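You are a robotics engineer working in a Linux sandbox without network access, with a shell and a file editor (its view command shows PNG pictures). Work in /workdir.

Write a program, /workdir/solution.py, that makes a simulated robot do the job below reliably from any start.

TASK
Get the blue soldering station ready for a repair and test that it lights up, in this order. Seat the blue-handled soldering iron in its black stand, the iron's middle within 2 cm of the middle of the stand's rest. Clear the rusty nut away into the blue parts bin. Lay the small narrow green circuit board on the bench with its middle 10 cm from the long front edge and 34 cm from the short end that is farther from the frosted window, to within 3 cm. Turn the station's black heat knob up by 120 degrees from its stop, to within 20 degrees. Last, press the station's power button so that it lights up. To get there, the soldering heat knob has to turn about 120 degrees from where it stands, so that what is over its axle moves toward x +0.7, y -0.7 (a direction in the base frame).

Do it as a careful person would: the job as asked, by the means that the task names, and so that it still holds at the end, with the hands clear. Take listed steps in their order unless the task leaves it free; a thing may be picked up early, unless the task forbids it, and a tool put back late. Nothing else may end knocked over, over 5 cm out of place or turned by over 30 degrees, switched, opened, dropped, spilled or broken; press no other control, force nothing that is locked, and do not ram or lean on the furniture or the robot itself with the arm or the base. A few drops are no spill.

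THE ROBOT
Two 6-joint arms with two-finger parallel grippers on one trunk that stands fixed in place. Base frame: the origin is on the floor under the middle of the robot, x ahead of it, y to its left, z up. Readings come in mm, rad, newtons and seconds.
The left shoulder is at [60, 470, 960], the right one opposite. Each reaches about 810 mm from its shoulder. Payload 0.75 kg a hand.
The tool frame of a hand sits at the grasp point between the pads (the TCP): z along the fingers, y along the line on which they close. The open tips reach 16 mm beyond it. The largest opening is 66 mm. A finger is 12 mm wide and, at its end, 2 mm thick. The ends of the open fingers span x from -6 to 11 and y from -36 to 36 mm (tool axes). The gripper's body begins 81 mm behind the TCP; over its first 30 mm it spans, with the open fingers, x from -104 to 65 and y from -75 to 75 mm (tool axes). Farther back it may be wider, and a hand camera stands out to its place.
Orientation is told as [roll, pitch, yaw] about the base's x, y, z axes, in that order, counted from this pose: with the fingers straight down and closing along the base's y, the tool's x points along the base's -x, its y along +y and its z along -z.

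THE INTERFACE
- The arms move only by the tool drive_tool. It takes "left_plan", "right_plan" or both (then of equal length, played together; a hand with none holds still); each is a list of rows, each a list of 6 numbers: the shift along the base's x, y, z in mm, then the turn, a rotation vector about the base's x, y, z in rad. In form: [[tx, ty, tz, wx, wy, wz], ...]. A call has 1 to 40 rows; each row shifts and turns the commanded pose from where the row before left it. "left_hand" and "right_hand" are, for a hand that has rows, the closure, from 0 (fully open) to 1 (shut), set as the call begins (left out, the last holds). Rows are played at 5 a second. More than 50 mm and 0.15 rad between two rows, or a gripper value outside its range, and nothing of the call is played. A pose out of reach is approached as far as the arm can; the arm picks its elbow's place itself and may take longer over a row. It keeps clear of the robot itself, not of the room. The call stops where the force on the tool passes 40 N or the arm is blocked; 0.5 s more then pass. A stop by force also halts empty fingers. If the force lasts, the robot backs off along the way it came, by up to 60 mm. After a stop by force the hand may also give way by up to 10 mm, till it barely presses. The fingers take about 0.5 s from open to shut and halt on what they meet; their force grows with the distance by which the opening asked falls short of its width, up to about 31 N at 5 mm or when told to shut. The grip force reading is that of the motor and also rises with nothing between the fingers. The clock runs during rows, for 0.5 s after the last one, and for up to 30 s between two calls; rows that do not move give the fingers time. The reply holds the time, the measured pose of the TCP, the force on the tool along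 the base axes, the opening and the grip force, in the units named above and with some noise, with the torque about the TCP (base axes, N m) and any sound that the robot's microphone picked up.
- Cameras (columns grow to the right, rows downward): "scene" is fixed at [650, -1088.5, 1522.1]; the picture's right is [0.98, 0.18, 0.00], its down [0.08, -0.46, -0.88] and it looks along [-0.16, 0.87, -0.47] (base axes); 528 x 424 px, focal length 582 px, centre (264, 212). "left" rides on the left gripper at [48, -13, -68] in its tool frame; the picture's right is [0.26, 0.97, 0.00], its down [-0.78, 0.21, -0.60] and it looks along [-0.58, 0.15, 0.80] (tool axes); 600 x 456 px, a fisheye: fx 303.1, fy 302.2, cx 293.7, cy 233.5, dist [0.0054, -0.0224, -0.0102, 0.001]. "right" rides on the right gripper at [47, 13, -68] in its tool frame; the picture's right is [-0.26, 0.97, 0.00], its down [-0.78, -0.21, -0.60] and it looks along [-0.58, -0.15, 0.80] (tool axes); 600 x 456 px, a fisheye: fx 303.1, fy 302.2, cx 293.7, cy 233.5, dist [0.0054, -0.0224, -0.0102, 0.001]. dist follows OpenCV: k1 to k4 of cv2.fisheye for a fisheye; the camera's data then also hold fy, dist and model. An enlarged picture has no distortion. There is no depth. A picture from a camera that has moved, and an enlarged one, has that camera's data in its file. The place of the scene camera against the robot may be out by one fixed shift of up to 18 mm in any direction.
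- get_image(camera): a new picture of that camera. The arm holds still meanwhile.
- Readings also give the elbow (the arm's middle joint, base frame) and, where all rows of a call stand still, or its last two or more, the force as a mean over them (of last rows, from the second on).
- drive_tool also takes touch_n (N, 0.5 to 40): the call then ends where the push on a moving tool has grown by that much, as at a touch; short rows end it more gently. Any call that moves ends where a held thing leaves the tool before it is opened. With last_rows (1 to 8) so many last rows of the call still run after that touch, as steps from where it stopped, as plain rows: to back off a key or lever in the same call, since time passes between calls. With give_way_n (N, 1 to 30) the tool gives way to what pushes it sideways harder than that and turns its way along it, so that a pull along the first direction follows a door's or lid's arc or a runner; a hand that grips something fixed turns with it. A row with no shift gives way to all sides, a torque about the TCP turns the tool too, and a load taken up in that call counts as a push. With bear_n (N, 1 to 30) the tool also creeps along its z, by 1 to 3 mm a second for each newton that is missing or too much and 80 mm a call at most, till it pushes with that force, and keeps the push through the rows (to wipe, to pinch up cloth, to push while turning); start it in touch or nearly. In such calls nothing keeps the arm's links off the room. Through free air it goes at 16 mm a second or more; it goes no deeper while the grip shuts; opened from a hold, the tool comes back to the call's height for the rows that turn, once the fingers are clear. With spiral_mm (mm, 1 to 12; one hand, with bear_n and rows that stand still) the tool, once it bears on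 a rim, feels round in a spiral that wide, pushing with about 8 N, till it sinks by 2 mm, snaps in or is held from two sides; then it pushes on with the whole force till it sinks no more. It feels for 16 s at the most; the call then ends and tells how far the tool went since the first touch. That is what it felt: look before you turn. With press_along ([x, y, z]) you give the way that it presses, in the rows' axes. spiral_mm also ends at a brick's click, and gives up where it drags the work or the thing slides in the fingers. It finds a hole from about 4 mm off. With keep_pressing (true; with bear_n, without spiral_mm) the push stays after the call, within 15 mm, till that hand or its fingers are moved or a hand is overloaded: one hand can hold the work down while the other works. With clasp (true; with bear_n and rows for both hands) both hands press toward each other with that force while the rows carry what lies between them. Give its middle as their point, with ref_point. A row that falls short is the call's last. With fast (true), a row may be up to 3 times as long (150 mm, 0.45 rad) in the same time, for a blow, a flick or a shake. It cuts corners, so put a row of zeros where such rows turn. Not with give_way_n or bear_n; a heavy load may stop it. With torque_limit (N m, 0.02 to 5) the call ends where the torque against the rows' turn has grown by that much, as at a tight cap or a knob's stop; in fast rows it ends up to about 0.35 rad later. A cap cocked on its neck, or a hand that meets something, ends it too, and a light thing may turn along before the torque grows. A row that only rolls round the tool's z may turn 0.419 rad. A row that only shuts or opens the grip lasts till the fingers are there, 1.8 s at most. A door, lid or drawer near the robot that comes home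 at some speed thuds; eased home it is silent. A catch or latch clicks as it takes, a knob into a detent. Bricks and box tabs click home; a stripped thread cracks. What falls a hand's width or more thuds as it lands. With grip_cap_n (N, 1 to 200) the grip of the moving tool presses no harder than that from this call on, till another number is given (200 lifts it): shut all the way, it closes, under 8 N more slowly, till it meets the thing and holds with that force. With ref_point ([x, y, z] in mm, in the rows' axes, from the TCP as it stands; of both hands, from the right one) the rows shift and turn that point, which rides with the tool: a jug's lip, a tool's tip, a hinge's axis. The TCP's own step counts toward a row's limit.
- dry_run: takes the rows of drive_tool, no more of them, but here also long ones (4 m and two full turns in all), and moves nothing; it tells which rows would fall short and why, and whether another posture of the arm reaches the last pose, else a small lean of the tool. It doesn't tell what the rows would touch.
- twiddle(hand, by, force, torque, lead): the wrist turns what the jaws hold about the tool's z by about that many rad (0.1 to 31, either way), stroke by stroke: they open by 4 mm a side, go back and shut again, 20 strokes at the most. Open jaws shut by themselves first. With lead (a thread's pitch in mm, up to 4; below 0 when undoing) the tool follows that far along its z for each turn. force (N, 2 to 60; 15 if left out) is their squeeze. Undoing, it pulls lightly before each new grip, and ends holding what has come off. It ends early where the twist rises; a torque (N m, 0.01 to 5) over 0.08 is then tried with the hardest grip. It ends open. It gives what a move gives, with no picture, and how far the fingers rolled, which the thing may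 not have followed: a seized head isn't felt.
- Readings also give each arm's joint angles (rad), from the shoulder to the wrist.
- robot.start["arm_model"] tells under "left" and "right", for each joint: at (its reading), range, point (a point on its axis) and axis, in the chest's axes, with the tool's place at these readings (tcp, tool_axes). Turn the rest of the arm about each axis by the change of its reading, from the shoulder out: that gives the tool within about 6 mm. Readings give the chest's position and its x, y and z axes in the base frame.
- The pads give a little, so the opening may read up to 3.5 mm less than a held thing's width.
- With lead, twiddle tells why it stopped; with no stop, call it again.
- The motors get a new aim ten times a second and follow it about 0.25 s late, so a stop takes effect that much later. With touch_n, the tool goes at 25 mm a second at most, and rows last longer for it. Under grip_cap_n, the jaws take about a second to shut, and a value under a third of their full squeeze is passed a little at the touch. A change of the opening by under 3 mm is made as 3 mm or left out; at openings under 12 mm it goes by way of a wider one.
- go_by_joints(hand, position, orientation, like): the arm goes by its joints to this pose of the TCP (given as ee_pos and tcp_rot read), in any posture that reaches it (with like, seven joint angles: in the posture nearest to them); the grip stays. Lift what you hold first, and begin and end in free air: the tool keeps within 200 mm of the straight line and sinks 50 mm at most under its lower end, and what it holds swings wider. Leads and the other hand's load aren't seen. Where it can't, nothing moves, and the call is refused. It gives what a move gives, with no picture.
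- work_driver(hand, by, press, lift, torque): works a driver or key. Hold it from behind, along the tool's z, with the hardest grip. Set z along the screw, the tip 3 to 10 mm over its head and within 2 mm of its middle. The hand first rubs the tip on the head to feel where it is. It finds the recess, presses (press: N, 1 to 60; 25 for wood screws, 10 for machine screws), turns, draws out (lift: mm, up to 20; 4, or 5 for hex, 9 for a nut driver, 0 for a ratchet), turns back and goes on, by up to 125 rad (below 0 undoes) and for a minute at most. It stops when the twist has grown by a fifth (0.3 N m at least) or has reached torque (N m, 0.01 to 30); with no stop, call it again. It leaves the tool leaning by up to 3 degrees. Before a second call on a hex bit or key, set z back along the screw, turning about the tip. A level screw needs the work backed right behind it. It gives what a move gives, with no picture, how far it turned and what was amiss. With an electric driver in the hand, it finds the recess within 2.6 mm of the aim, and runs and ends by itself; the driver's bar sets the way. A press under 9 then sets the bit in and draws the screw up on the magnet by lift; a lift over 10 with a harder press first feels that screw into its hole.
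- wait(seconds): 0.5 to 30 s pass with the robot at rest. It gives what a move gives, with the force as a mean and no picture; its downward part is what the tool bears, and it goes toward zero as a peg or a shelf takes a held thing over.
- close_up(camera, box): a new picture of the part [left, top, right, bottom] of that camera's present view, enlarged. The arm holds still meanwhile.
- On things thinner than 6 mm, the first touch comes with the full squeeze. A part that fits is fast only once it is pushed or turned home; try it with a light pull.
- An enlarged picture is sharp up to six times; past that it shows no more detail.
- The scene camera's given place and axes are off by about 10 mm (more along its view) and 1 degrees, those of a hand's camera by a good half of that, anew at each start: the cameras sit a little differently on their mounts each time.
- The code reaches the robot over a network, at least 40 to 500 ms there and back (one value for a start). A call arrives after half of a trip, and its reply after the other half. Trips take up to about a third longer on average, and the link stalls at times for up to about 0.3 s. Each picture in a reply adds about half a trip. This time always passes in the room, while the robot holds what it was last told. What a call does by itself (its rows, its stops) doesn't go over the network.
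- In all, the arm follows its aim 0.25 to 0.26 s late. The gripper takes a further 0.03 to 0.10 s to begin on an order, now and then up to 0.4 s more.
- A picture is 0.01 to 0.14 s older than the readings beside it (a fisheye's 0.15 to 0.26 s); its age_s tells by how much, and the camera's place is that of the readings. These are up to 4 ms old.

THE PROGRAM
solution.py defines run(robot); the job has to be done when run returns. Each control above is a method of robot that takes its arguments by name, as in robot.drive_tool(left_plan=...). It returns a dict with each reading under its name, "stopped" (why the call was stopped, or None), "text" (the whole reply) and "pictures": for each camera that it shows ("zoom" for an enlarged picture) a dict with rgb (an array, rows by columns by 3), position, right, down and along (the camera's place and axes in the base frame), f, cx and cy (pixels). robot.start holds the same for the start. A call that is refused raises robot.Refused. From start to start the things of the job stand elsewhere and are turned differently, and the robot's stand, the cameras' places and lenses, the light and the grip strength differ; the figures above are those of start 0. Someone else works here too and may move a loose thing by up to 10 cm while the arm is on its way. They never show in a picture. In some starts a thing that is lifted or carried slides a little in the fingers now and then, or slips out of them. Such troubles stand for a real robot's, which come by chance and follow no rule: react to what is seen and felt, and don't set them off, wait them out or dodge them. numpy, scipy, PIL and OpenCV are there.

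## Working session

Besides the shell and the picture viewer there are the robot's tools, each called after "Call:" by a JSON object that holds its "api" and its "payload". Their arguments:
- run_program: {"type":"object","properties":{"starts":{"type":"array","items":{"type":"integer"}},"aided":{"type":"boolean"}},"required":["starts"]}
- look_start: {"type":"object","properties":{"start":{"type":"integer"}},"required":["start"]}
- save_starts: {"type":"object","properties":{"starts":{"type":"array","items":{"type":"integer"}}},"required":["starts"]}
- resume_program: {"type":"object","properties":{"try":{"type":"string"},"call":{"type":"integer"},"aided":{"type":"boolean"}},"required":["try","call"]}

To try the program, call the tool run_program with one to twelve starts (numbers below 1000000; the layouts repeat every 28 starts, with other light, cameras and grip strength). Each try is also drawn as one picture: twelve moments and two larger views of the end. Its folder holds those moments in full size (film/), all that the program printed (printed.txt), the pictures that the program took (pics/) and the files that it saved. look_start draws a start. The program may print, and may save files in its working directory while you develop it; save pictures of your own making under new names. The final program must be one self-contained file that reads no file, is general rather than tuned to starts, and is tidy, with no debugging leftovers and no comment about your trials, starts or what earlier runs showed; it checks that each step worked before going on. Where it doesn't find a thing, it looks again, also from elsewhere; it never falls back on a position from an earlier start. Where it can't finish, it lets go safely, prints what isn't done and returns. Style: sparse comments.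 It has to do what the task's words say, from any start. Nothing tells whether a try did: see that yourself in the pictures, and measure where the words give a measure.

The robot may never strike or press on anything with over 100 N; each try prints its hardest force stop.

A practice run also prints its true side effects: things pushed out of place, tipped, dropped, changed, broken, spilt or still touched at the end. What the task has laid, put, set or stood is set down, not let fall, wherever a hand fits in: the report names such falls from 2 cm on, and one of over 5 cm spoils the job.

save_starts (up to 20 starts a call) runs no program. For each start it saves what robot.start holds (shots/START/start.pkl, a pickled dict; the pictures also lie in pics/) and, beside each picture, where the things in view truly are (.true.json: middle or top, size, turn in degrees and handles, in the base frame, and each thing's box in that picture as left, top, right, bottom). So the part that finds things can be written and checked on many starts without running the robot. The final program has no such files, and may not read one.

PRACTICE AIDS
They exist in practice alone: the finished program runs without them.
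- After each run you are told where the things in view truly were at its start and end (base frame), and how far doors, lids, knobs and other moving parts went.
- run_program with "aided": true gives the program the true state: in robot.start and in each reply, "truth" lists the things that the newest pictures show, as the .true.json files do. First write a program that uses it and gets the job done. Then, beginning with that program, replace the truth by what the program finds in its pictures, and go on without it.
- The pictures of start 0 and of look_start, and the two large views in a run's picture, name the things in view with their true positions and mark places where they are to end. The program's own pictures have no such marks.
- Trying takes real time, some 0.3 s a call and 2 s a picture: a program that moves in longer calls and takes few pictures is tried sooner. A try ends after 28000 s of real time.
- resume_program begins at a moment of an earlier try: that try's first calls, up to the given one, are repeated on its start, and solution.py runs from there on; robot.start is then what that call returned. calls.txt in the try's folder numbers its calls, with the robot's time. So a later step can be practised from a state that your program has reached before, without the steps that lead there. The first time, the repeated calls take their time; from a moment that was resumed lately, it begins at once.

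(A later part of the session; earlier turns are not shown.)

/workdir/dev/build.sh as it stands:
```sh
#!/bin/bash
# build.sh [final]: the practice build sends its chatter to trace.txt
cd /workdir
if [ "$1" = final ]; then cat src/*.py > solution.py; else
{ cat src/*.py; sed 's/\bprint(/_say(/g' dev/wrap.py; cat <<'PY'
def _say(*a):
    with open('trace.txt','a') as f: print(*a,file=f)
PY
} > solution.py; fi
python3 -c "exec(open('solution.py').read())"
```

```bash
cd /workdir && sed -n 1,330p src/f_job.py
```

```text
# ---------------------------------------------------------------- the job

# How the iron sits: its middle from the rest's, and its dip. The handle lies in the rear V, and the shaft in the
# front one or, where the lead weighs it down, the tail on the stand's foot.
LEVEL, LEANING = ((3, 0, 5), np.radians(6)), ((-6, 0, 14.5), np.radians(-19))
WIDTHS = {IRON: (13, 25), STAND: (0.3, 9), NUT: (8, 29), BOARD: (4.5, 23)}
BOARD_PLACE = (340, 100)
# Within this distance of the seated iron's tail, the lead is likely to come down on a thing.
EXPOSED = {NUT: 50, BOARD: 150}
KNOB, BUTTON = np.array([-16.4, -26, 0]), np.array([-4.8, 34, 0])
# The pointer's angle from straight up, clockwise, when the knob is at its stop.
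STOP, HEAT = np.radians(-120), np.radians(120)


def lean(R):
    return (np.degrees(np.arccos(min(1, -R[2, 2]))) / 15) ** 2


def winds(arm, first, second):
    """Whether the wrist would take the long way round from one pose to the other, and so wind up the iron's lead."""
    return abs(nearest(arm.side, *first)[5] - nearest(arm.side, *second)[5]) > 3.6


def grip_ways(point, R, gaps, reach, floor):
    """Ways to straddle a point: with the tips past it by a depth in reach, and by floor or more over the bench."""
    for extra, gap in gaps:
        drop = max(-(R[2] @ [x, y, 0]) for x in (-5, 5) for y in (-gap / 2 - 1, gap / 2 + 1))
        depth = min(reach[1], (point[2] - TOP - floor - drop) / -R[2, 2])
        if depth >= reach[0]:
            yield Way(extra + lean(R) + (reach[1] - depth) / 2, point - R @ [4.5, 0, 16 - depth], R, gap, -45 * R[:, 2])


class Job(Workplace):
    def __init__(self, robot):
        super().__init__(robot)
        self.nose, self.seat, self.seated, self.laid = None, LEVEL, None, False

    def poised(self, arm, way, askew=0.2):
        """Whether the arm is near the start of the way, and can reach its end."""
        shift, angle = span(arm.pose, way.at(1))
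        return shift < 14 and angle < askew and all(arm.solve(*way.at(share)) is not None for share in (0, 0.5, 1))

    def pick(self, arm, shape, plan, dearest=np.inf):
        """Take a thing by a way that is cheap enough, looking at it afresh from just above; whether it is held."""
        if shape not in self.things:
            self.hunt(arm, shape)
        for attempt in range(8):
            planned = self.things[shape]
            way = plan(planned)
            if way is None or way.cost > dearest:
                return False
            if abs(arm.gap - way.gap) > 3:
                arm.set_gap(way.gap)
            self.approach(arm, way)
            if not self.find(shape, [self.look(arm)]):
                self.hunt(arm, shape)
                if np.linalg.norm(self.things[shape].p - planned.p) > 10:
                    continue
                self.approach(arm, way)
                self.look(arm)
            thing = self.things[shape]
            way.follow(planned, thing)
            if thing.shape is not planned.shape or not self.poised(arm, way, 0.2 + 0.05 * attempt):
                continue
            self.straight(arm, way.at(0.4), within=2.5)
            self.straight(arm, way.at(0), step=5, within=4, tries=2)
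            arm.set_gap(0)
            p, R = arm.pose
            if WIDTHS[shape][0] < arm.gap < WIDTHS[shape][1]:
                thing = self.on_edge(thing) if shape is BOARD and arm.gap < 8 else thing
                arm.load = Thing(thing.shape, (thing.p - p) @ R + [0, (p - way.p) @ R[:, 1], 0], R.T @ thing.R)
                return True
            self.withdraw(arm, way.gap)
            self.hunt(arm, shape)
        return False

    def on_edge(self, board):
        """The board as it stands on its edge, with y out of the green face, which looks less red than the other."""
        board = Thing(BOARD_ON_EDGE, [*board.p[:2], TOP + BOARD_ON_EDGE.height], board.R)
        X = board.world(box(np.linspace(-35, 35, 15), (-4, 0, 4), (-5, 0, 5)))
        redness = sum(unit(view.p - board.p) * view.sample(view.red * view.seen, X).mean() for view in self.views[-8:])
        return Thing(BOARD_ON_EDGE, board.p, board.R @ rz(np.pi * (redness @ board.R[:, 1] > 0)))

    def let_go(self, arm, gap):
        if arm.load is not None:
            self.things[arm.load.shape.kind], arm.load = arm.load.held_by(*arm.pose), None
        arm.set_gap(gap)

    def draw_back(self, arm):
        p, R = arm.pose
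        self.straight(arm, (p - 45 * R[:, 2], R))

    def withdraw(self, arm, gap):
        self.let_go(arm, gap)
        self.draw_back(arm)

    def overhang(self, thing):
        """The drawback of coming near the bench's edges."""
        inside = ((thing.world([thing.shape.middle, *thing.shape.corners]) - self.corner) @ self.axes)[:, :2]
        return 20 * max(0, 12 + thing.shape.footprint[2] - inside[0].min()) + max(0, -inside.min()) / 8

    def slide(self, arm, drawback, lengths, yaws=(0,)):
        """Slide the gripped thing over the bench to the place with the least drawback, and let go of it."""
        (p, R), ways = arm.pose, []
        start = arm.load.held_by(p, R)
        for angle, length, yaw in itertools.product(degrees(0, 340, 20), lengths, yaws):
            moved = Thing(start.shape, start.p + rz(angle) @ [length, 0, 0], rz(yaw) @ start.R)
            end = moved.p + rz(yaw) @ (p - start.p)
            cost = drawback(moved) + self.overhang(moved) + length / 10 + 10 * abs(yaw)
            ways.append(Way(cost, end, rz(yaw) @ R, 30, 0.7 * (p - end), (0, 0, -0.7 * yaw)))
        if way := self.best_way(arm, ways):
            self.straight(arm, way.at(0), step=6, within=4, tries=2)
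        self.withdraw(arm, arm.gap + 18)

    def lower(self, arm, way):
        """Go down the way till the load rests."""
        self.straight(arm, way.at(0.45), within=2.5)
        self.straight(arm, way.at(-0.035), step=4, within=3, tries=2)

    def set_down(self, arm, drawback=lambda thing: 0):
        """Put the load on the free spot nearby that has the least drawback; whether it got there without slipping out."""
        if self.lost(arm):
            self.let_go(arm, OPEN)
            return False
        (p, R), shape, ways = arm.pose, arm.load.shape, []
        start = arm.load.held_by(p, R)
        # A board on its edge is set down leaning, so that it comes to lie with its green face up.
        tilt, gap = (turn(start.R[:, 0], 0.6), 24) if shape is BOARD_ON_EDGE else (np.eye(3), 36)
        for along, deep, yaw in itertools.product(range(35, 420, 25), range(35, 260, 25), (0, -0.5, 0.5)):
            swing = rz(yaw) @ tilt
            moved = Thing(shape, self.spot(along, deep, shape.height), swing @ start.R)
            cost = drawback(moved) + self.overhang(moved) + np.linalg.norm(moved.p - start.p) / 25 + 4 * abs(yaw)
            ways.append(Way(cost, moved.p + swing @ (p - start.p), swing @ R, gap, 30 * UP))
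        ways = [way for way in ways if not winds(arm, (p, R), way.at(0))]
        way = self.best_way(arm, ways) or Way(0, p + (TOP + shape.height - start.p[2]) * UP, R, gap, 30 * UP)
        self.approach(arm, way)
        if held := not self.lost(arm):
            self.locate(arm, arm.view(arm.snap()))
            self.lower(arm, way)
        self.withdraw(arm, way.gap)
        return held

    def stays(self, shape, view):
        """Whether a thing shows just where it is known to be."""
        thing = fit(self.things[shape], [view])
        return thing.quality > 0.85 and thing.seen > 0.1 and np.linalg.norm(thing.p - self.things[shape].p) < 13

    def carry(self, arm, target, plan):
        """Bring the load over its place, or else be rid of it. Where the hand hides the target, it looks from beside it."""
        with contextlib.suppress(Trouble):
            for _ in range(8):
                load, way = arm.load, plan(arm.load)
                if way is None:
                    break
                self.approach(arm, way)
                if self.lost(arm):
                    break
                view = self.look(arm)
                way.allow_for(load, arm.load)
                if target is STAND or target and not self.stays(target, view):
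                    planned = self.things[target]
                    self.hunt(arm, target)
                    target = target if np.linalg.norm(self.things[target].p - planned.p) > 30 else None
                elif self.poised(arm, way):
                    return way
        self.set_down(arm)
        return None

    def lying(self, stand):
        """The stand's axes, turned to the way that the iron is to point."""
        return stand.R @ rz(np.pi * (stand.R[:, 0] @ self.nose < 0))

    def cramp(self, stand):
        """By how much a seated iron and the start of its lead lack room beside the bin and before the station."""
        X = stand.p + np.outer(np.linspace(-105, 115, 23), self.lying(stand)[:, 0])
        room = [distance_to(self.things[STATION], X, [((-20, -65, -26), (150, 65, 69))])]
        room += [distance_to(self.things[BIN], X, [BIN.bounds])] if BIN in self.things else []
        return max(0, 45 - np.min(room))

    def strayed(self, stand):
        return max(np.linalg.norm(stand.world(X) - self.home.world(X)) for X in (0 * UP, STAND.middle))

    def stand_way(self, stand):
        ways = []
        for plate, flip, pitch, roll in itertools.product((-29, 26), (-1, 1), degrees(-40, 40, 8), degrees(-30, 30, 6)):
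            R = stand.R @ ry(roll) @ rz(flip * np.pi / 2) @ ry(pitch) @ DOWN
            for way in grip_ways(stand.world([plate, 0, -5]), R, ((0, 26),), (6, 10), 11):
                way.cost += 12 * abs(roll) + (plate < 0)
                ways.append(way)
        return self.best_way(self.right, ways, skip=(STAND,))

    def seat_way(self, load):
        """How to lower an iron that lies so in the hand onto the rest; if it comes in askew, it swings between the pads."""
        arm, stand, ways = self.right, self.things[STAND], []
        lying, (middle, dip), in_hand = self.lying(stand), self.seat, load is arm.load
        for roll, miss in itertools.product(degrees(-60, 60, 10), degrees(-24, 24, 8) if in_hand else [0]):
            R = lying @ ry(dip + miss) @ rx(roll) @ load.R.T
            way = Way(lean(R) + 200 * miss**2, stand.p + lying @ middle - R @ load.p, R, 36, 45 * UP)
            if -R[2, 2] > 0.7 and not (in_hand and winds(arm, arm.pose, way.at(0))):
                ways.append(way)
        held, arm.load = arm.load, load
        way = self.best_way(arm, ways, rests_on=(STAND,))
        arm.load = held
        return way

    def iron_way(self, iron):
        ways, seats = [], [np.inf]
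        for flip, pitch, along in itertools.product((0, np.pi), degrees(-36, 36, 12), (-10, -3, -17)):
            rel = ry(pitch) @ rz(flip) @ DOWN
            seat = self.seat_way(Thing(IRON, [4.5, 0, 7] - along * rel[0], rel.T))
            for roll in degrees(-40, 40, 5) if seat else ():
                for way in grip_ways(iron.world([along, 0, 0]), iron.R @ rx(roll) @ rel, ((0, 50), (1, 42), (2.5, 35)), (4, 10), -1):
                    way.cost += seat.cost + abs(along + 10) / 10 + 60 * winds(self.right, way.at(0), seat.at(0))
                    ways.append(way)
            seats += [seat.cost] if seat else []
        for way in ways:
            way.cost -= min(seats)
        return self.best_way(self.right, ways, skip=(IRON,))

    def drag_way(self, iron):
        """Any grip of the handle, even a shallow one with a finger on the bench."""
        ways = []
        for flip, pitch, roll, along in itertools.product((0, np.pi), degrees(-36, 36, 12), degrees(-48, 48, 4), (-10, -35, -60, -80)):
            R = iron.R @ rx(roll) @ ry(pitch) @ rz(flip) @ DOWN
            for way in grip_ways(iron.world([along, 0, 0]), R, ((0, 36), (2, 30)), (4, 10), -5):
                way.cost += 10 * abs(roll) + abs(along + 35) / 15
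                ways.append(way)
        return self.best_way(self.right, ways, skip=(IRON,))

    def awkward(self, arm, thing):
        """The drawback of a place that is far from the arm's shoulder, near other things or near the board's place."""
        room = [distance_to(other, thing.p) for shape, other in self.things.items() if shape is not thing.shape.kind]
        room.append(np.linalg.norm(thing.p - self.spot(*BOARD_PLACE)) - 40)
        return max(0, np.hypot(*(thing.p - SHOULDER[arm.side])[:2]) - 610) / 2.5 + max(0, 60 - min(room)) / 2

    def from_tail(self, thing, reach=150):
        """How far a thing lies from under the seated iron's tail and the start of its lead."""
        stand = self.things[STAND]
        X = stand.p + np.outer(np.linspace(-reach, -40, 12), self.lying(stand)[:, 0])
        return distance_to(thing, X * [1, 1, 0] + thing.p[2] * UP).min()

    def snared(self, arm):
        """Whether lifting the gripped thing would take the lead along."""
        thing = arm.load.held_by(*arm.pose)
        caught = arm.gap > 24 and self.near_lead(thing) < 10 if thing.shape.kind is NUT else self.near_lead(thing) < -1.5
        return caught or self.snare(*arm.pose, arm.gap + 10) > 0.5

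    def stow(self, arm):
        """Put the gripped nut or board where its taker gets at it freely; whether it got there.

        From under the lead it is drawn out along the bench."""
        taker, arrived = self.left if arm.load.shape.kind is NUT else self.right, True

        def drawback(thing):
            cost = self.awkward(taker, thing) + max(0, 30 - self.near_lead(thing)) + max(0, 60 - self.from_tail(thing))
            if self.seated is None:
                cost += max(0, EXPOSED[thing.shape.kind] + 20 - self.from_tail(thing)) / 4
            if self.seated is None and taker is self.right:
                # The slack of the lead will go toward the bench's near end.
                cost += max(0, 260 - (thing.p - self.corner) @ self.axes[:, 0]) / 8
            return cost

        def strain_on_lead(thing):
            end, port = p + thing.p - start.p, self.things[STATION].p
            return self.shove(p, end) + caught * max(0, np.linalg.norm(end - port) - np.linalg.norm(p - port))

        if self.snared(arm):
            (p, R), start = arm.pose, arm.load.held_by(*arm.pose)
            caught = self.snare(p, R, arm.gap + 10)
            self.slide(arm, lambda thing: (drawback(thing) + strain_on_lead(thing)) / 2, (30, 45) if caught > 0.5 else (30, 45, 65))
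        else:
            self.draw_back(arm)
            arrived = self.set_down(arm, drawback)
        self.review()
        return arrived

    def nut_taker(self, favour):
        """The arm that gets at the nut best, with that much favour for the left one, and its plan."""
        left, right = (getattr(self.nut_way(arm, self.things[NUT]), "cost", np.inf) for arm in (self.left, self.right))
        arm = self.left if left - favour < right else self.right
        return arm, functools.partial(self.nut_way, arm)

    def move_aside(self, shape, dearest=np.inf):
        """Stow the nut or the board if it is cheap enough to grip, and again if it slips out on the way."""
        for limit in (dearest, np.inf, np.inf):
            arm, plan = self.nut_taker(0) if shape is NUT else (self.right, self.board_way)
            if not self.pick(arm, shape, plan, limit) or self.stow(arm):
                return

    def look_round(self, arm, point, swings):
        self.views = []
        for swing in swings:
            facing = self.heading((90 if arm is self.right else 0) + swing)
            self.travel(arm, self.vantage(arm, point + rz(facing) @ [0, -2 * swing, 0], facing))
            self.look(arm)
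        return self.views

    def iron_offset(self):
        """How far the iron's middle is from that of the rest."""
        self.scan()
        self.make_sure(STAND, IRON)
        return np.linalg.norm(self.things[IRON].p - self.things[STAND].p)

    def board_offset(self):
        self.make_sure(BOARD)
        board = self.things[BOARD]
        return np.inf if board.shape is BOARD_ON_EDGE else np.linalg.norm((board.p - self.spot(*BOARD_PLACE))[:2])

    def review(self):
        """Look over the bench, and put the iron and the board back if they have left their places."""
        limit = np.inf if self.seated is None else max(19.3, self.seated + 3)
        if self.iron_offset() > limit and self.iron_offset() > limit:
            self.seat_iron()
        if self.laid and self.board_offset() > 27:
            self.lay_board()

    def make_room(self):
        arm = self.right
        self.scan(keep=True)
        self.make_sure(*self.loose)
        # Pointing away from the station and the way it lies, the iron bends its lead least.
        self.nose = self.axes @ [1, -0.8, 0]
        self.nose = self.lying(self.things[STAND])[:, 0]
        self.home = self.things[STAND]
        if np.linalg.norm(self.home.p - 120 * self.nose - self.things[STATION].world([-10, 0, 0])) < 65:
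            # Its lead would hang over the controls.
            self.nose = -self.nose
        if self.cramp(self.home) > 27 and self.pick(arm, STAND, self.stand_way):
```

```bash
cd /workdir && sed -n 331,660p src/f_job.py
```

```text
            self.slide(arm, lambda stand: self.cramp(stand) + 10 * max(0, self.strayed(stand) - 34), (16, 25, 33), degrees(-18, 18, 6))
            self.review()
        for shape in (BOARD, NUT):
            thing = self.things[shape]
            hemmed_in = max(0, 60 - distance_to(self.things[BIN], thing.p))
            if self.from_tail(thing, 115) < 12:
                self.move_aside(shape)
            elif self.from_tail(thing) < EXPOSED[shape] + hemmed_in and (shape is NUT or self.near_lead(thing) > 5):
                self.move_aside(shape, 22)

    def seat_iron(self):
        arm, tipped = self.right, 0
        for attempt in range(11):
            self.seat = LEANING if tipped in (2, 4, 6) else LEVEL
            may_drag = attempt < 2 and np.linalg.norm(self.things[IRON].p - self.things[STAND].p) > 100
            if not self.pick(arm, IRON, self.iron_way, 40 if may_drag else np.inf):
                if not self.pick(arm, IRON, self.drag_way):
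                    break
                self.slide(arm, lambda iron: self.awkward(arm, iron), (40, 70, 100))
                self.iron_offset()
                continue
            snared, self.lead = self.snare(*arm.pose, arm.gap + 10) > 0.5, None
            if tipped % 2 and not snared:
                self.free_lead()
            if way := self.carry(arm, STAND, self.seat_way):
                self.lower(arm, way)
                if self.seat is LEVEL:
                    # With its flange against the front V, the iron's weight is well ahead of the rear one.
                    push = (11 if self.strayed(self.things[STAND]) < 38 else 6) * self.lying(self.things[STAND])[:, 0]
                    self.straight(arm, (way.at(-0.035)[0] + push, way.R), step=2)
                self.withdraw(arm, way.gap)
            offset = self.iron_offset()
            if way and offset < (17 if self.things[IRON].p[2] - self.things[STAND].p[2] < 11 or tipped > 1 else 15) + 0.4 * tipped:
                self.seated = offset
                return
            tipped += offset < 40
        raise Trouble("the iron does not stay in its stand")

    def free_lead(self):
        """Hold the iron high, so that its lead comes off what it has caught on, but too near the station to pull at that."""
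        with contextlib.suppress(Trouble):
            self.travel(self.right, self.vantage(self.right, self.spot(200, 195), bearing(-self.right.pose[1][:, 0]), 190))

    def uncover_board(self):
        """This may stir the lead and with it the iron, so it comes before the nut goes into the bin."""
        for _ in range(3):
            if self.near_lead(self.things[BOARD]) < 0:
                self.move_aside(BOARD)

    def nut_way(self, arm, nut):
        """The hand is located by the bench's grain, so its camera had best look inward."""
        ways, flats, inward = [], np.arange(nut.shape.sides) * 2 * np.pi / nut.shape.sides, unit(self.spot(300, 150) - nut.p)
        for flat, skew, pitch, roll in itertools.product(flats, degrees(-15, 15, 15), degrees(-40, 40, 8), degrees(-16, 16, 8)):
            R = nut.R @ rz(flat + skew) @ rx(roll) @ ry(pitch) @ DOWN
            for way in grip_ways(nut.p, R, ((0, 46), (1, 39), (2.5, 33)), (2, 8), -2):
                way.cost += abs(skew) * 6 + abs(roll) * 8 + 1 + R[:, 0] @ inward
                ways.append(way)
        return self.best_way(arm, ways, skip=(NUT,))

    def bin_way(self, load):
        """The hand just fits into the bin with its rail along it, if it leans outward and swings in on the way down."""
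        arm, bin_, ways = self.left, self.things[BIN], []
        across = bin_.R[:, 1] * np.sign(bin_.R[:, 1] @ (bin_.p - SHOULDER[arm.side]))
        along = np.cross(UP, across)
        lowest = np.concatenate([load.world(load.shape.corners), box((0, 9.5), (-17, 17), (16, 16))])
        for tilt, roll, (drop, dear) in itertools.product(degrees(0, 42, 6), degrees(-10, 10, 10), ((0, 0), (11, 4), (20, 45))):
            R = rz(bearing(across)) @ rx(roll) @ hand_rot(0, tilt)
            high = TOP + 4 + drop - (lowest @ R[2]).min()
            for out, aside, (swing, drift) in itertools.product(np.arange(-4, 51, 9), (-20, 0, 20),
                                                                ((0, 0), (0.12, 0), (0.24, 0), (0.24, 15))):
                p = bin_.p + out * across + aside * along - R @ load.p
                cost = lean(R) / 2 + abs(aside) / 40 + swing + dear
                ways.append(Way(cost, np.array([*p[:2], high]), R, 32, (150 - drop) * UP + drift * across, -swing * along))
        return self.best_way(arm, ways, floor=BIN)

    def shows_nut(self, view):
        """Whether a small dark lump that is not blue lies on the bin's floor."""
        X = self.things[BIN].world(np.dstack(np.meshgrid(np.arange(-112, 113), np.arange(-72, 73), [-53])))
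        seen, blueness = view.sample(view.seen, X), view.sample(view.blue - view.red, X)
        if seen.sum() < 1500 or np.median(blueness[seen]) < 0.5:
            return False
        lumps = morph(seen & (blueness < 0.55 * np.median(blueness[seen])), cv2.MORPH_OPEN, 9)
        _, label, sizes, _ = cv2.connectedComponentsWithStats(lumps.astype(np.uint8))
        return any(area > 120 and max(width, height) < 60 and np.median(view.sample(view.light, X[label == k])) < -0.7
                   for k, (_, _, width, height, area) in enumerate(sizes))

    def drop_nut(self, arm):
        """Release the held nut on the bin's floor; whether it is then seen there."""
        way, binned = self.carry(arm, BIN, self.bin_way), False
        if way:
            for share in (0.75, 0.45, 0.15):
                self.straight(arm, way.at(share), step=10, within=3)
            self.straight(arm, way.at(0), step=5, within=3, tries=2)
            self.let_go(arm, way.gap)
            for share in (0.15, 0.45, 0.75, 1):
                self.straight(arm, way.at(share), step=10, within=4)
                binned = binned or self.shows_nut(arm.view(arm.snap()))
        for swing in (60, -60):
            if not binned:
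                arm.set_gap(OPEN)
                self.travel(arm, self.vantage(arm, self.things[BIN].p + 30 * self.axes[:, 0], self.heading(swing), 210))
                binned = self.shows_nut(self.look(arm))
        return binned

    def bin_nut(self):
        baffled = None
        for attempt in range(8):
            arm, plan = self.nut_taker({None: 22 + 5 * attempt, self.left: -100, self.right: 100}[baffled])
            baffled = None if self.pick(arm, NUT, plan) else arm
            if baffled:
                continue
            if arm is self.right or attempt < 4 and self.snared(arm):
                self.stow(arm)
                continue
            self.draw_back(arm)
            seen = self.drop_nut(arm)
            if not seen:
                self.review()
            if seen or distance_to(self.things[BIN], self.things[NUT].p, [BIN.bounds]) < 0:
                self.loose.remove(NUT)
                del self.things[NUT]
                return
        raise Trouble("the nut does not get into the bin")

    def board_way(self, board):
        arm, ways = self.right, []
        for flip, pitch in itertools.product((0, np.pi), degrees(-42, 42, 7)):
            rel = rz(flip) @ ry(pitch) @ DOWN
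            lays = [arm.solve(self.spot(*BOARD_PLACE, 10), rz(yaw) @ rel) for yaw in degrees(0, 330, 30)]
            lay = min([strain(q) for q in lays if q is not None], default=60)
            for along, roll in itertools.product((0, -12, 12, -24, 24), degrees(-12, 12, 6)):
                for way in grip_ways(board.world([along, 0, 2.5]), board.R @ rx(roll) @ rel, ((0, 44), (1, 37), (2.5, 31)), (3, 8), -2):
                    way.cost += lay + abs(along) / 10 + abs(roll) * 20
                    ways.append(way)
        return self.best_way(arm, ways, skip=(BOARD,))

    def lay_way(self, load):
        arm, ways = self.right, []
        for yaw, du, dv in itertools.product(degrees(0, 345, 15), (0, -12, 12), (0, -12, 12)):
            R = rz(yaw) @ load.R.T
            p = self.spot(BOARD_PLACE[0] + du, BOARD_PLACE[1] + dv, BOARD.height)
            twist = abs(nearest(arm.side, p, R)[5] - arm.q[5])
            cost = np.hypot(du, dv) / 2 + twist + max(0, 20 - self.near_lead(Thing(BOARD, p, rz(yaw))))
            ways.append(Way(cost, p - R @ load.p, R, 34, 30 * UP))
        return self.best_way(arm, ways)

    def lay_board(self):
        arm, self.laid = self.right, False
        for attempt in range(7):
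            if not self.pick(arm, BOARD, self.board_way):
                break
            if attempt < 3 and self.snared(arm) or arm.load.shape is BOARD_ON_EDGE:
                self.stow(arm)
                continue
            self.draw_back(arm)
            if way := self.carry(arm, None, self.lay_way):
                self.lower(arm, way)
                self.withdraw(arm, way.gap)
            self.review()
            if way and self.board_offset() < 21:
                self.laid = True
                return
        raise Trouble("the circuit board does not get to its place")

    def panel_pose(self, point, rise, side, roll=0.0):
        """The hand with the middle of its tips at a point of the station, coming from above by rise."""
        station = self.things[STATION]
        R = station.R @ rx(roll) @ rz(side) @ hand_rot(0, np.pi / 2 - rise)
        return station.world(point) - R @ [4.5, 0, 16], R

    def knob_pose(self, rise, roll):
        return self.panel_pose([-3.5 - 5 * np.sin(rise), KNOB[1], 0] + rx(roll) @ [0, 0, -1.5], rise, 0, roll)

    def stroke_way(self, wanted):
        """The rise and the first and last roll of the longest free stroke, up to the wanted turn."""
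        arm, best, rolls = self.right, None, degrees(-60, 60, 2.5)
        for rise in degrees(21, 60, 3):
            poses = [self.knob_pose(rise, roll) for roll in rolls]
            path = [arm.solve(*pose) for pose in poses]
            cost = np.full(len(rolls), np.inf)
            for k, q in enumerate(path):
                if q is not None and arm.solve(poses[k][0] - 45 * poses[k][1][:, 2], poses[k][1]) is not None:
                    cost[k] = strain(q) + self.crowding(arm, [q], 34, skip=(STATION,))
            for a, b in itertools.combinations(range(len(rolls)), 2):
                swept = min(rolls[b] - rolls[a], abs(wanted))
                total = cost[a:b + 1].max() + 3 * abs(wanted) / swept
                if total < (best[0] if best else 60):
                    best = total, rise, *(rolls[a], rolls[a] + swept)[::int(np.sign(wanted))]
        if best is None:
            raise Trouble("the knob cannot be reached")
        way = Way(best[0], *self.knob_pose(*best[1:3]), 34, None)
        way.back, way.stroke = -45 * way.R[:, 2], best[1:]
        return way

    def face_panel(self, arm, way):
        """Go to the start of the way and measure the panel from there. Returns the view, or None if the panel does not fit it."""
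        self.approach(arm, way)
        view, station = self.look(arm), self.things[STATION]
        moves = [[*axis, 0, 0, 0] for axis in station.R.T] + [[0, 0, 0, 0, 0, 0.01]]
        panel = fit(Thing(PANEL, station.p, station.R), [view], moves, 4.0)
        if panel.quality > 0.5 and abs(panel.p[2] - TOP - PANEL.height) < 6:
            self.things[STATION] = Thing(STATION, panel.p, panel.R)
            return view
        self.find(STATION, self.look_round(arm, station.world([-70, 0, 0]), (-20, 10)))
        return None

    def pointer(self, view):
        """The angle of the knob's white line from straight up, clockwise; None if it does not show."""
        angles, radii = degrees(-180, 179, 1), np.arange(3, 9, 0.75)
        rays = np.stack([0 * angles, -np.sin(angles), np.cos(angles)], -1)
        px = view.pixel(self.things[STATION].world(KNOB + radii[:, None, None] * rays)).astype(np.float32)
        line = cv2.remap(view.light, px, None, cv2.INTER_LINEAR).mean(0)
        line = np.convolve(np.tile(line - np.median(line), 3), np.ones(21) / 21, "same")[len(angles):-len(angles)]
        return angles[line.argmax()] if line.max() > 0.4 else None

    def glimpse_way(self, rise, side):
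        p, R = self.panel_pose(KNOB, rise, side)
        return self.best_way(self.right, [Way(back / 20, p - back * R[:, 2], R, 34, -5 * R[:, 2]) for back in (30, 50, 70)])

    def read_knob(self, arm, way):
        """The pointer's angle, seen from the start of the way or, where the lead hangs before it, from elsewhere."""
        others = itertools.starmap(self.glimpse_way, ((0.5, 0), (1.1, 0), (0.7, 0.35), (0.7, -0.35)))
        for way in itertools.chain([way], (other for other in others if other and other.cost < 25)):
            view = self.face_panel(arm, way)
            if view and (angle := self.pointer(view)) is not None:
                return angle
        return None

    def turn_knob(self):
        arm, wanted = self.right, HEAT
        arm.set_gap(34)
        for _ in range(14):
            angle = self.read_knob(arm, self.stroke_way(wanted))
            wanted = wanted if angle is None else STOP + HEAT - angle
            if abs(wanted) < np.radians(6):
                return
            way = self.stroke_way(wanted)
            if not self.poised(arm, way):
                if not self.face_panel(arm, way):
                    continue
                way = self.stroke_way(wanted)
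            rise, first, last = way.stroke
            self.straight(arm, way.at(0.5), within=2.5)
            self.straight(arm, way.at(0), step=5, within=2.5, tries=2)
            arm.set_gap(0)
            if 14 < arm.gap < 25:
                rolls = np.linspace(first, last, 2 + int(abs(last - first) / 0.05))[1:]
                arm.follow([nearest(arm.side, *self.knob_pose(rise, roll)) for roll in rolls])
                wanted -= 0.8 * (last - first)
            self.withdraw(arm, 34)
        raise Trouble("the heat knob does not get to its mark")

    def press_way(self):
        arm, ways = self.right, []
        for rise, side, roll in itertools.product(degrees(24, 48, 3), degrees(-20, 20, 10), degrees(-30, 30, 15)):
            p, R = self.panel_pose(BUTTON + [-5 * np.sin(rise), 0, 0] + rx(roll) @ [0, 0, -4], rise, side, roll)
            pushed = arm.solve(p + 10 * self.things[STATION].R[:, 0], R)
            if pushed is not None:
                ways.append(Way(4 * rise + 6 * abs(side) + abs(roll) + 2 * strain(pushed), p, R, 0, -45 * R[:, 2]))
        way = self.best_way(arm, ways, skip=(STATION,))
        if way is None:
            raise Trouble("the power button cannot be reached")
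        return way

    def lit(self, view):
        """Whether red digits glow in the display."""
        X = self.things[STATION].world(box([0], *(np.linspace(low + 3, high - 3, 40) for low, high in DISPLAY)))
        glowing = view.sample((view.red > 0.1) & (view.light > -1) & view.seen, X)
        return glowing.sum() > 0.1 * view.sample(view.seen, X).sum() + 10

    def switch_on(self):
        arm = self.right
        for _ in range(8):
            arm.set_gap(50)
            view = self.face_panel(arm, self.press_way())
            if view is None:
                continue
            if self.lit(view):
                return
            way, inward = self.press_way(), self.things[STATION].R[:, 0]
            arm.set_gap(0)
            self.straight(arm, (way.p - 10 * inward, way.R), within=2)
            clicks = arm.clicks
            # The station slides easily, so the push creeps on only till the button clicks.
            for push in np.arange(-5, 12, 1.5):
                self.straight(arm, (way.p + push * inward, way.R), step=2, within=3.5 if push < -2 else np.inf, tries=2)
                if arm.clicks > clicks:
                    break
            self.straight(arm, (way.p - 15 * inward, way.R))
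        raise Trouble("the station does not light up")

    def clear_off(self):
        """Set down whatever the hand still holds, and take the hand away."""
        if self.working.load is not None:
            with contextlib.suppress(Trouble):
                self.set_down(self.working)
        if self.corner is not None:
            self.park(self.working)


def run(robot):
    job = Job(robot)
    steps = [("iron in its stand", [job.survey, job.wake_left, job.make_room, job.seat_iron]),
             ("nut in the bin", [job.uncover_board, job.bin_nut, job.review]),
             ("circuit board in its place", [job.lay_board]),
             ("heat knob turned up", [job.turn_knob, job.review]),
             ("station switched on", [job.switch_on, job.review])]
    try:
        while steps:
            for action in steps[0][1]:
                action()
            steps.pop(0)
    except Exception as trouble:
        print(f"Stopped: {trouble}. Not done: {', '.join(name for name, _ in steps)}.")
    try:
        job.clear_off()
    except Exception as trouble:
        print(f"The hand is not clear: {trouble}.")
```

```bash
cd /workdir && dev/build.sh && cp -r src dev/src_053 && cat dev/ends.py dev/lastpic.py
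```

```text
import sys,glob,cv2; sys.path.insert(0,'/workdir/dev'); import mont
ds=sorted(glob.glob(f'/workdir/runs/{sys.argv[1]}_*'))
mont.mont([sorted(glob.glob(d+'/film/*.png'))[-1] for d in ds],4,'/workdir/dev/a.png',0.8,[d[-4:] for d in ds])
for d in ds: print(d[-4:],open(d+'/printed.txt').read().strip(),end='; ')
import sys,glob; sys.path.insert(0,'/workdir/dev'); import mont
mont.mont([sorted(glob.glob(f'/workdir/runs/{r}/pics/*_right.png'))[-6] for r in sys.argv[1:]],min(4,len(sys.argv)-1),'/workdir/dev/b.png',0.7,[r[-4:] for r in sys.argv[1:]])
```

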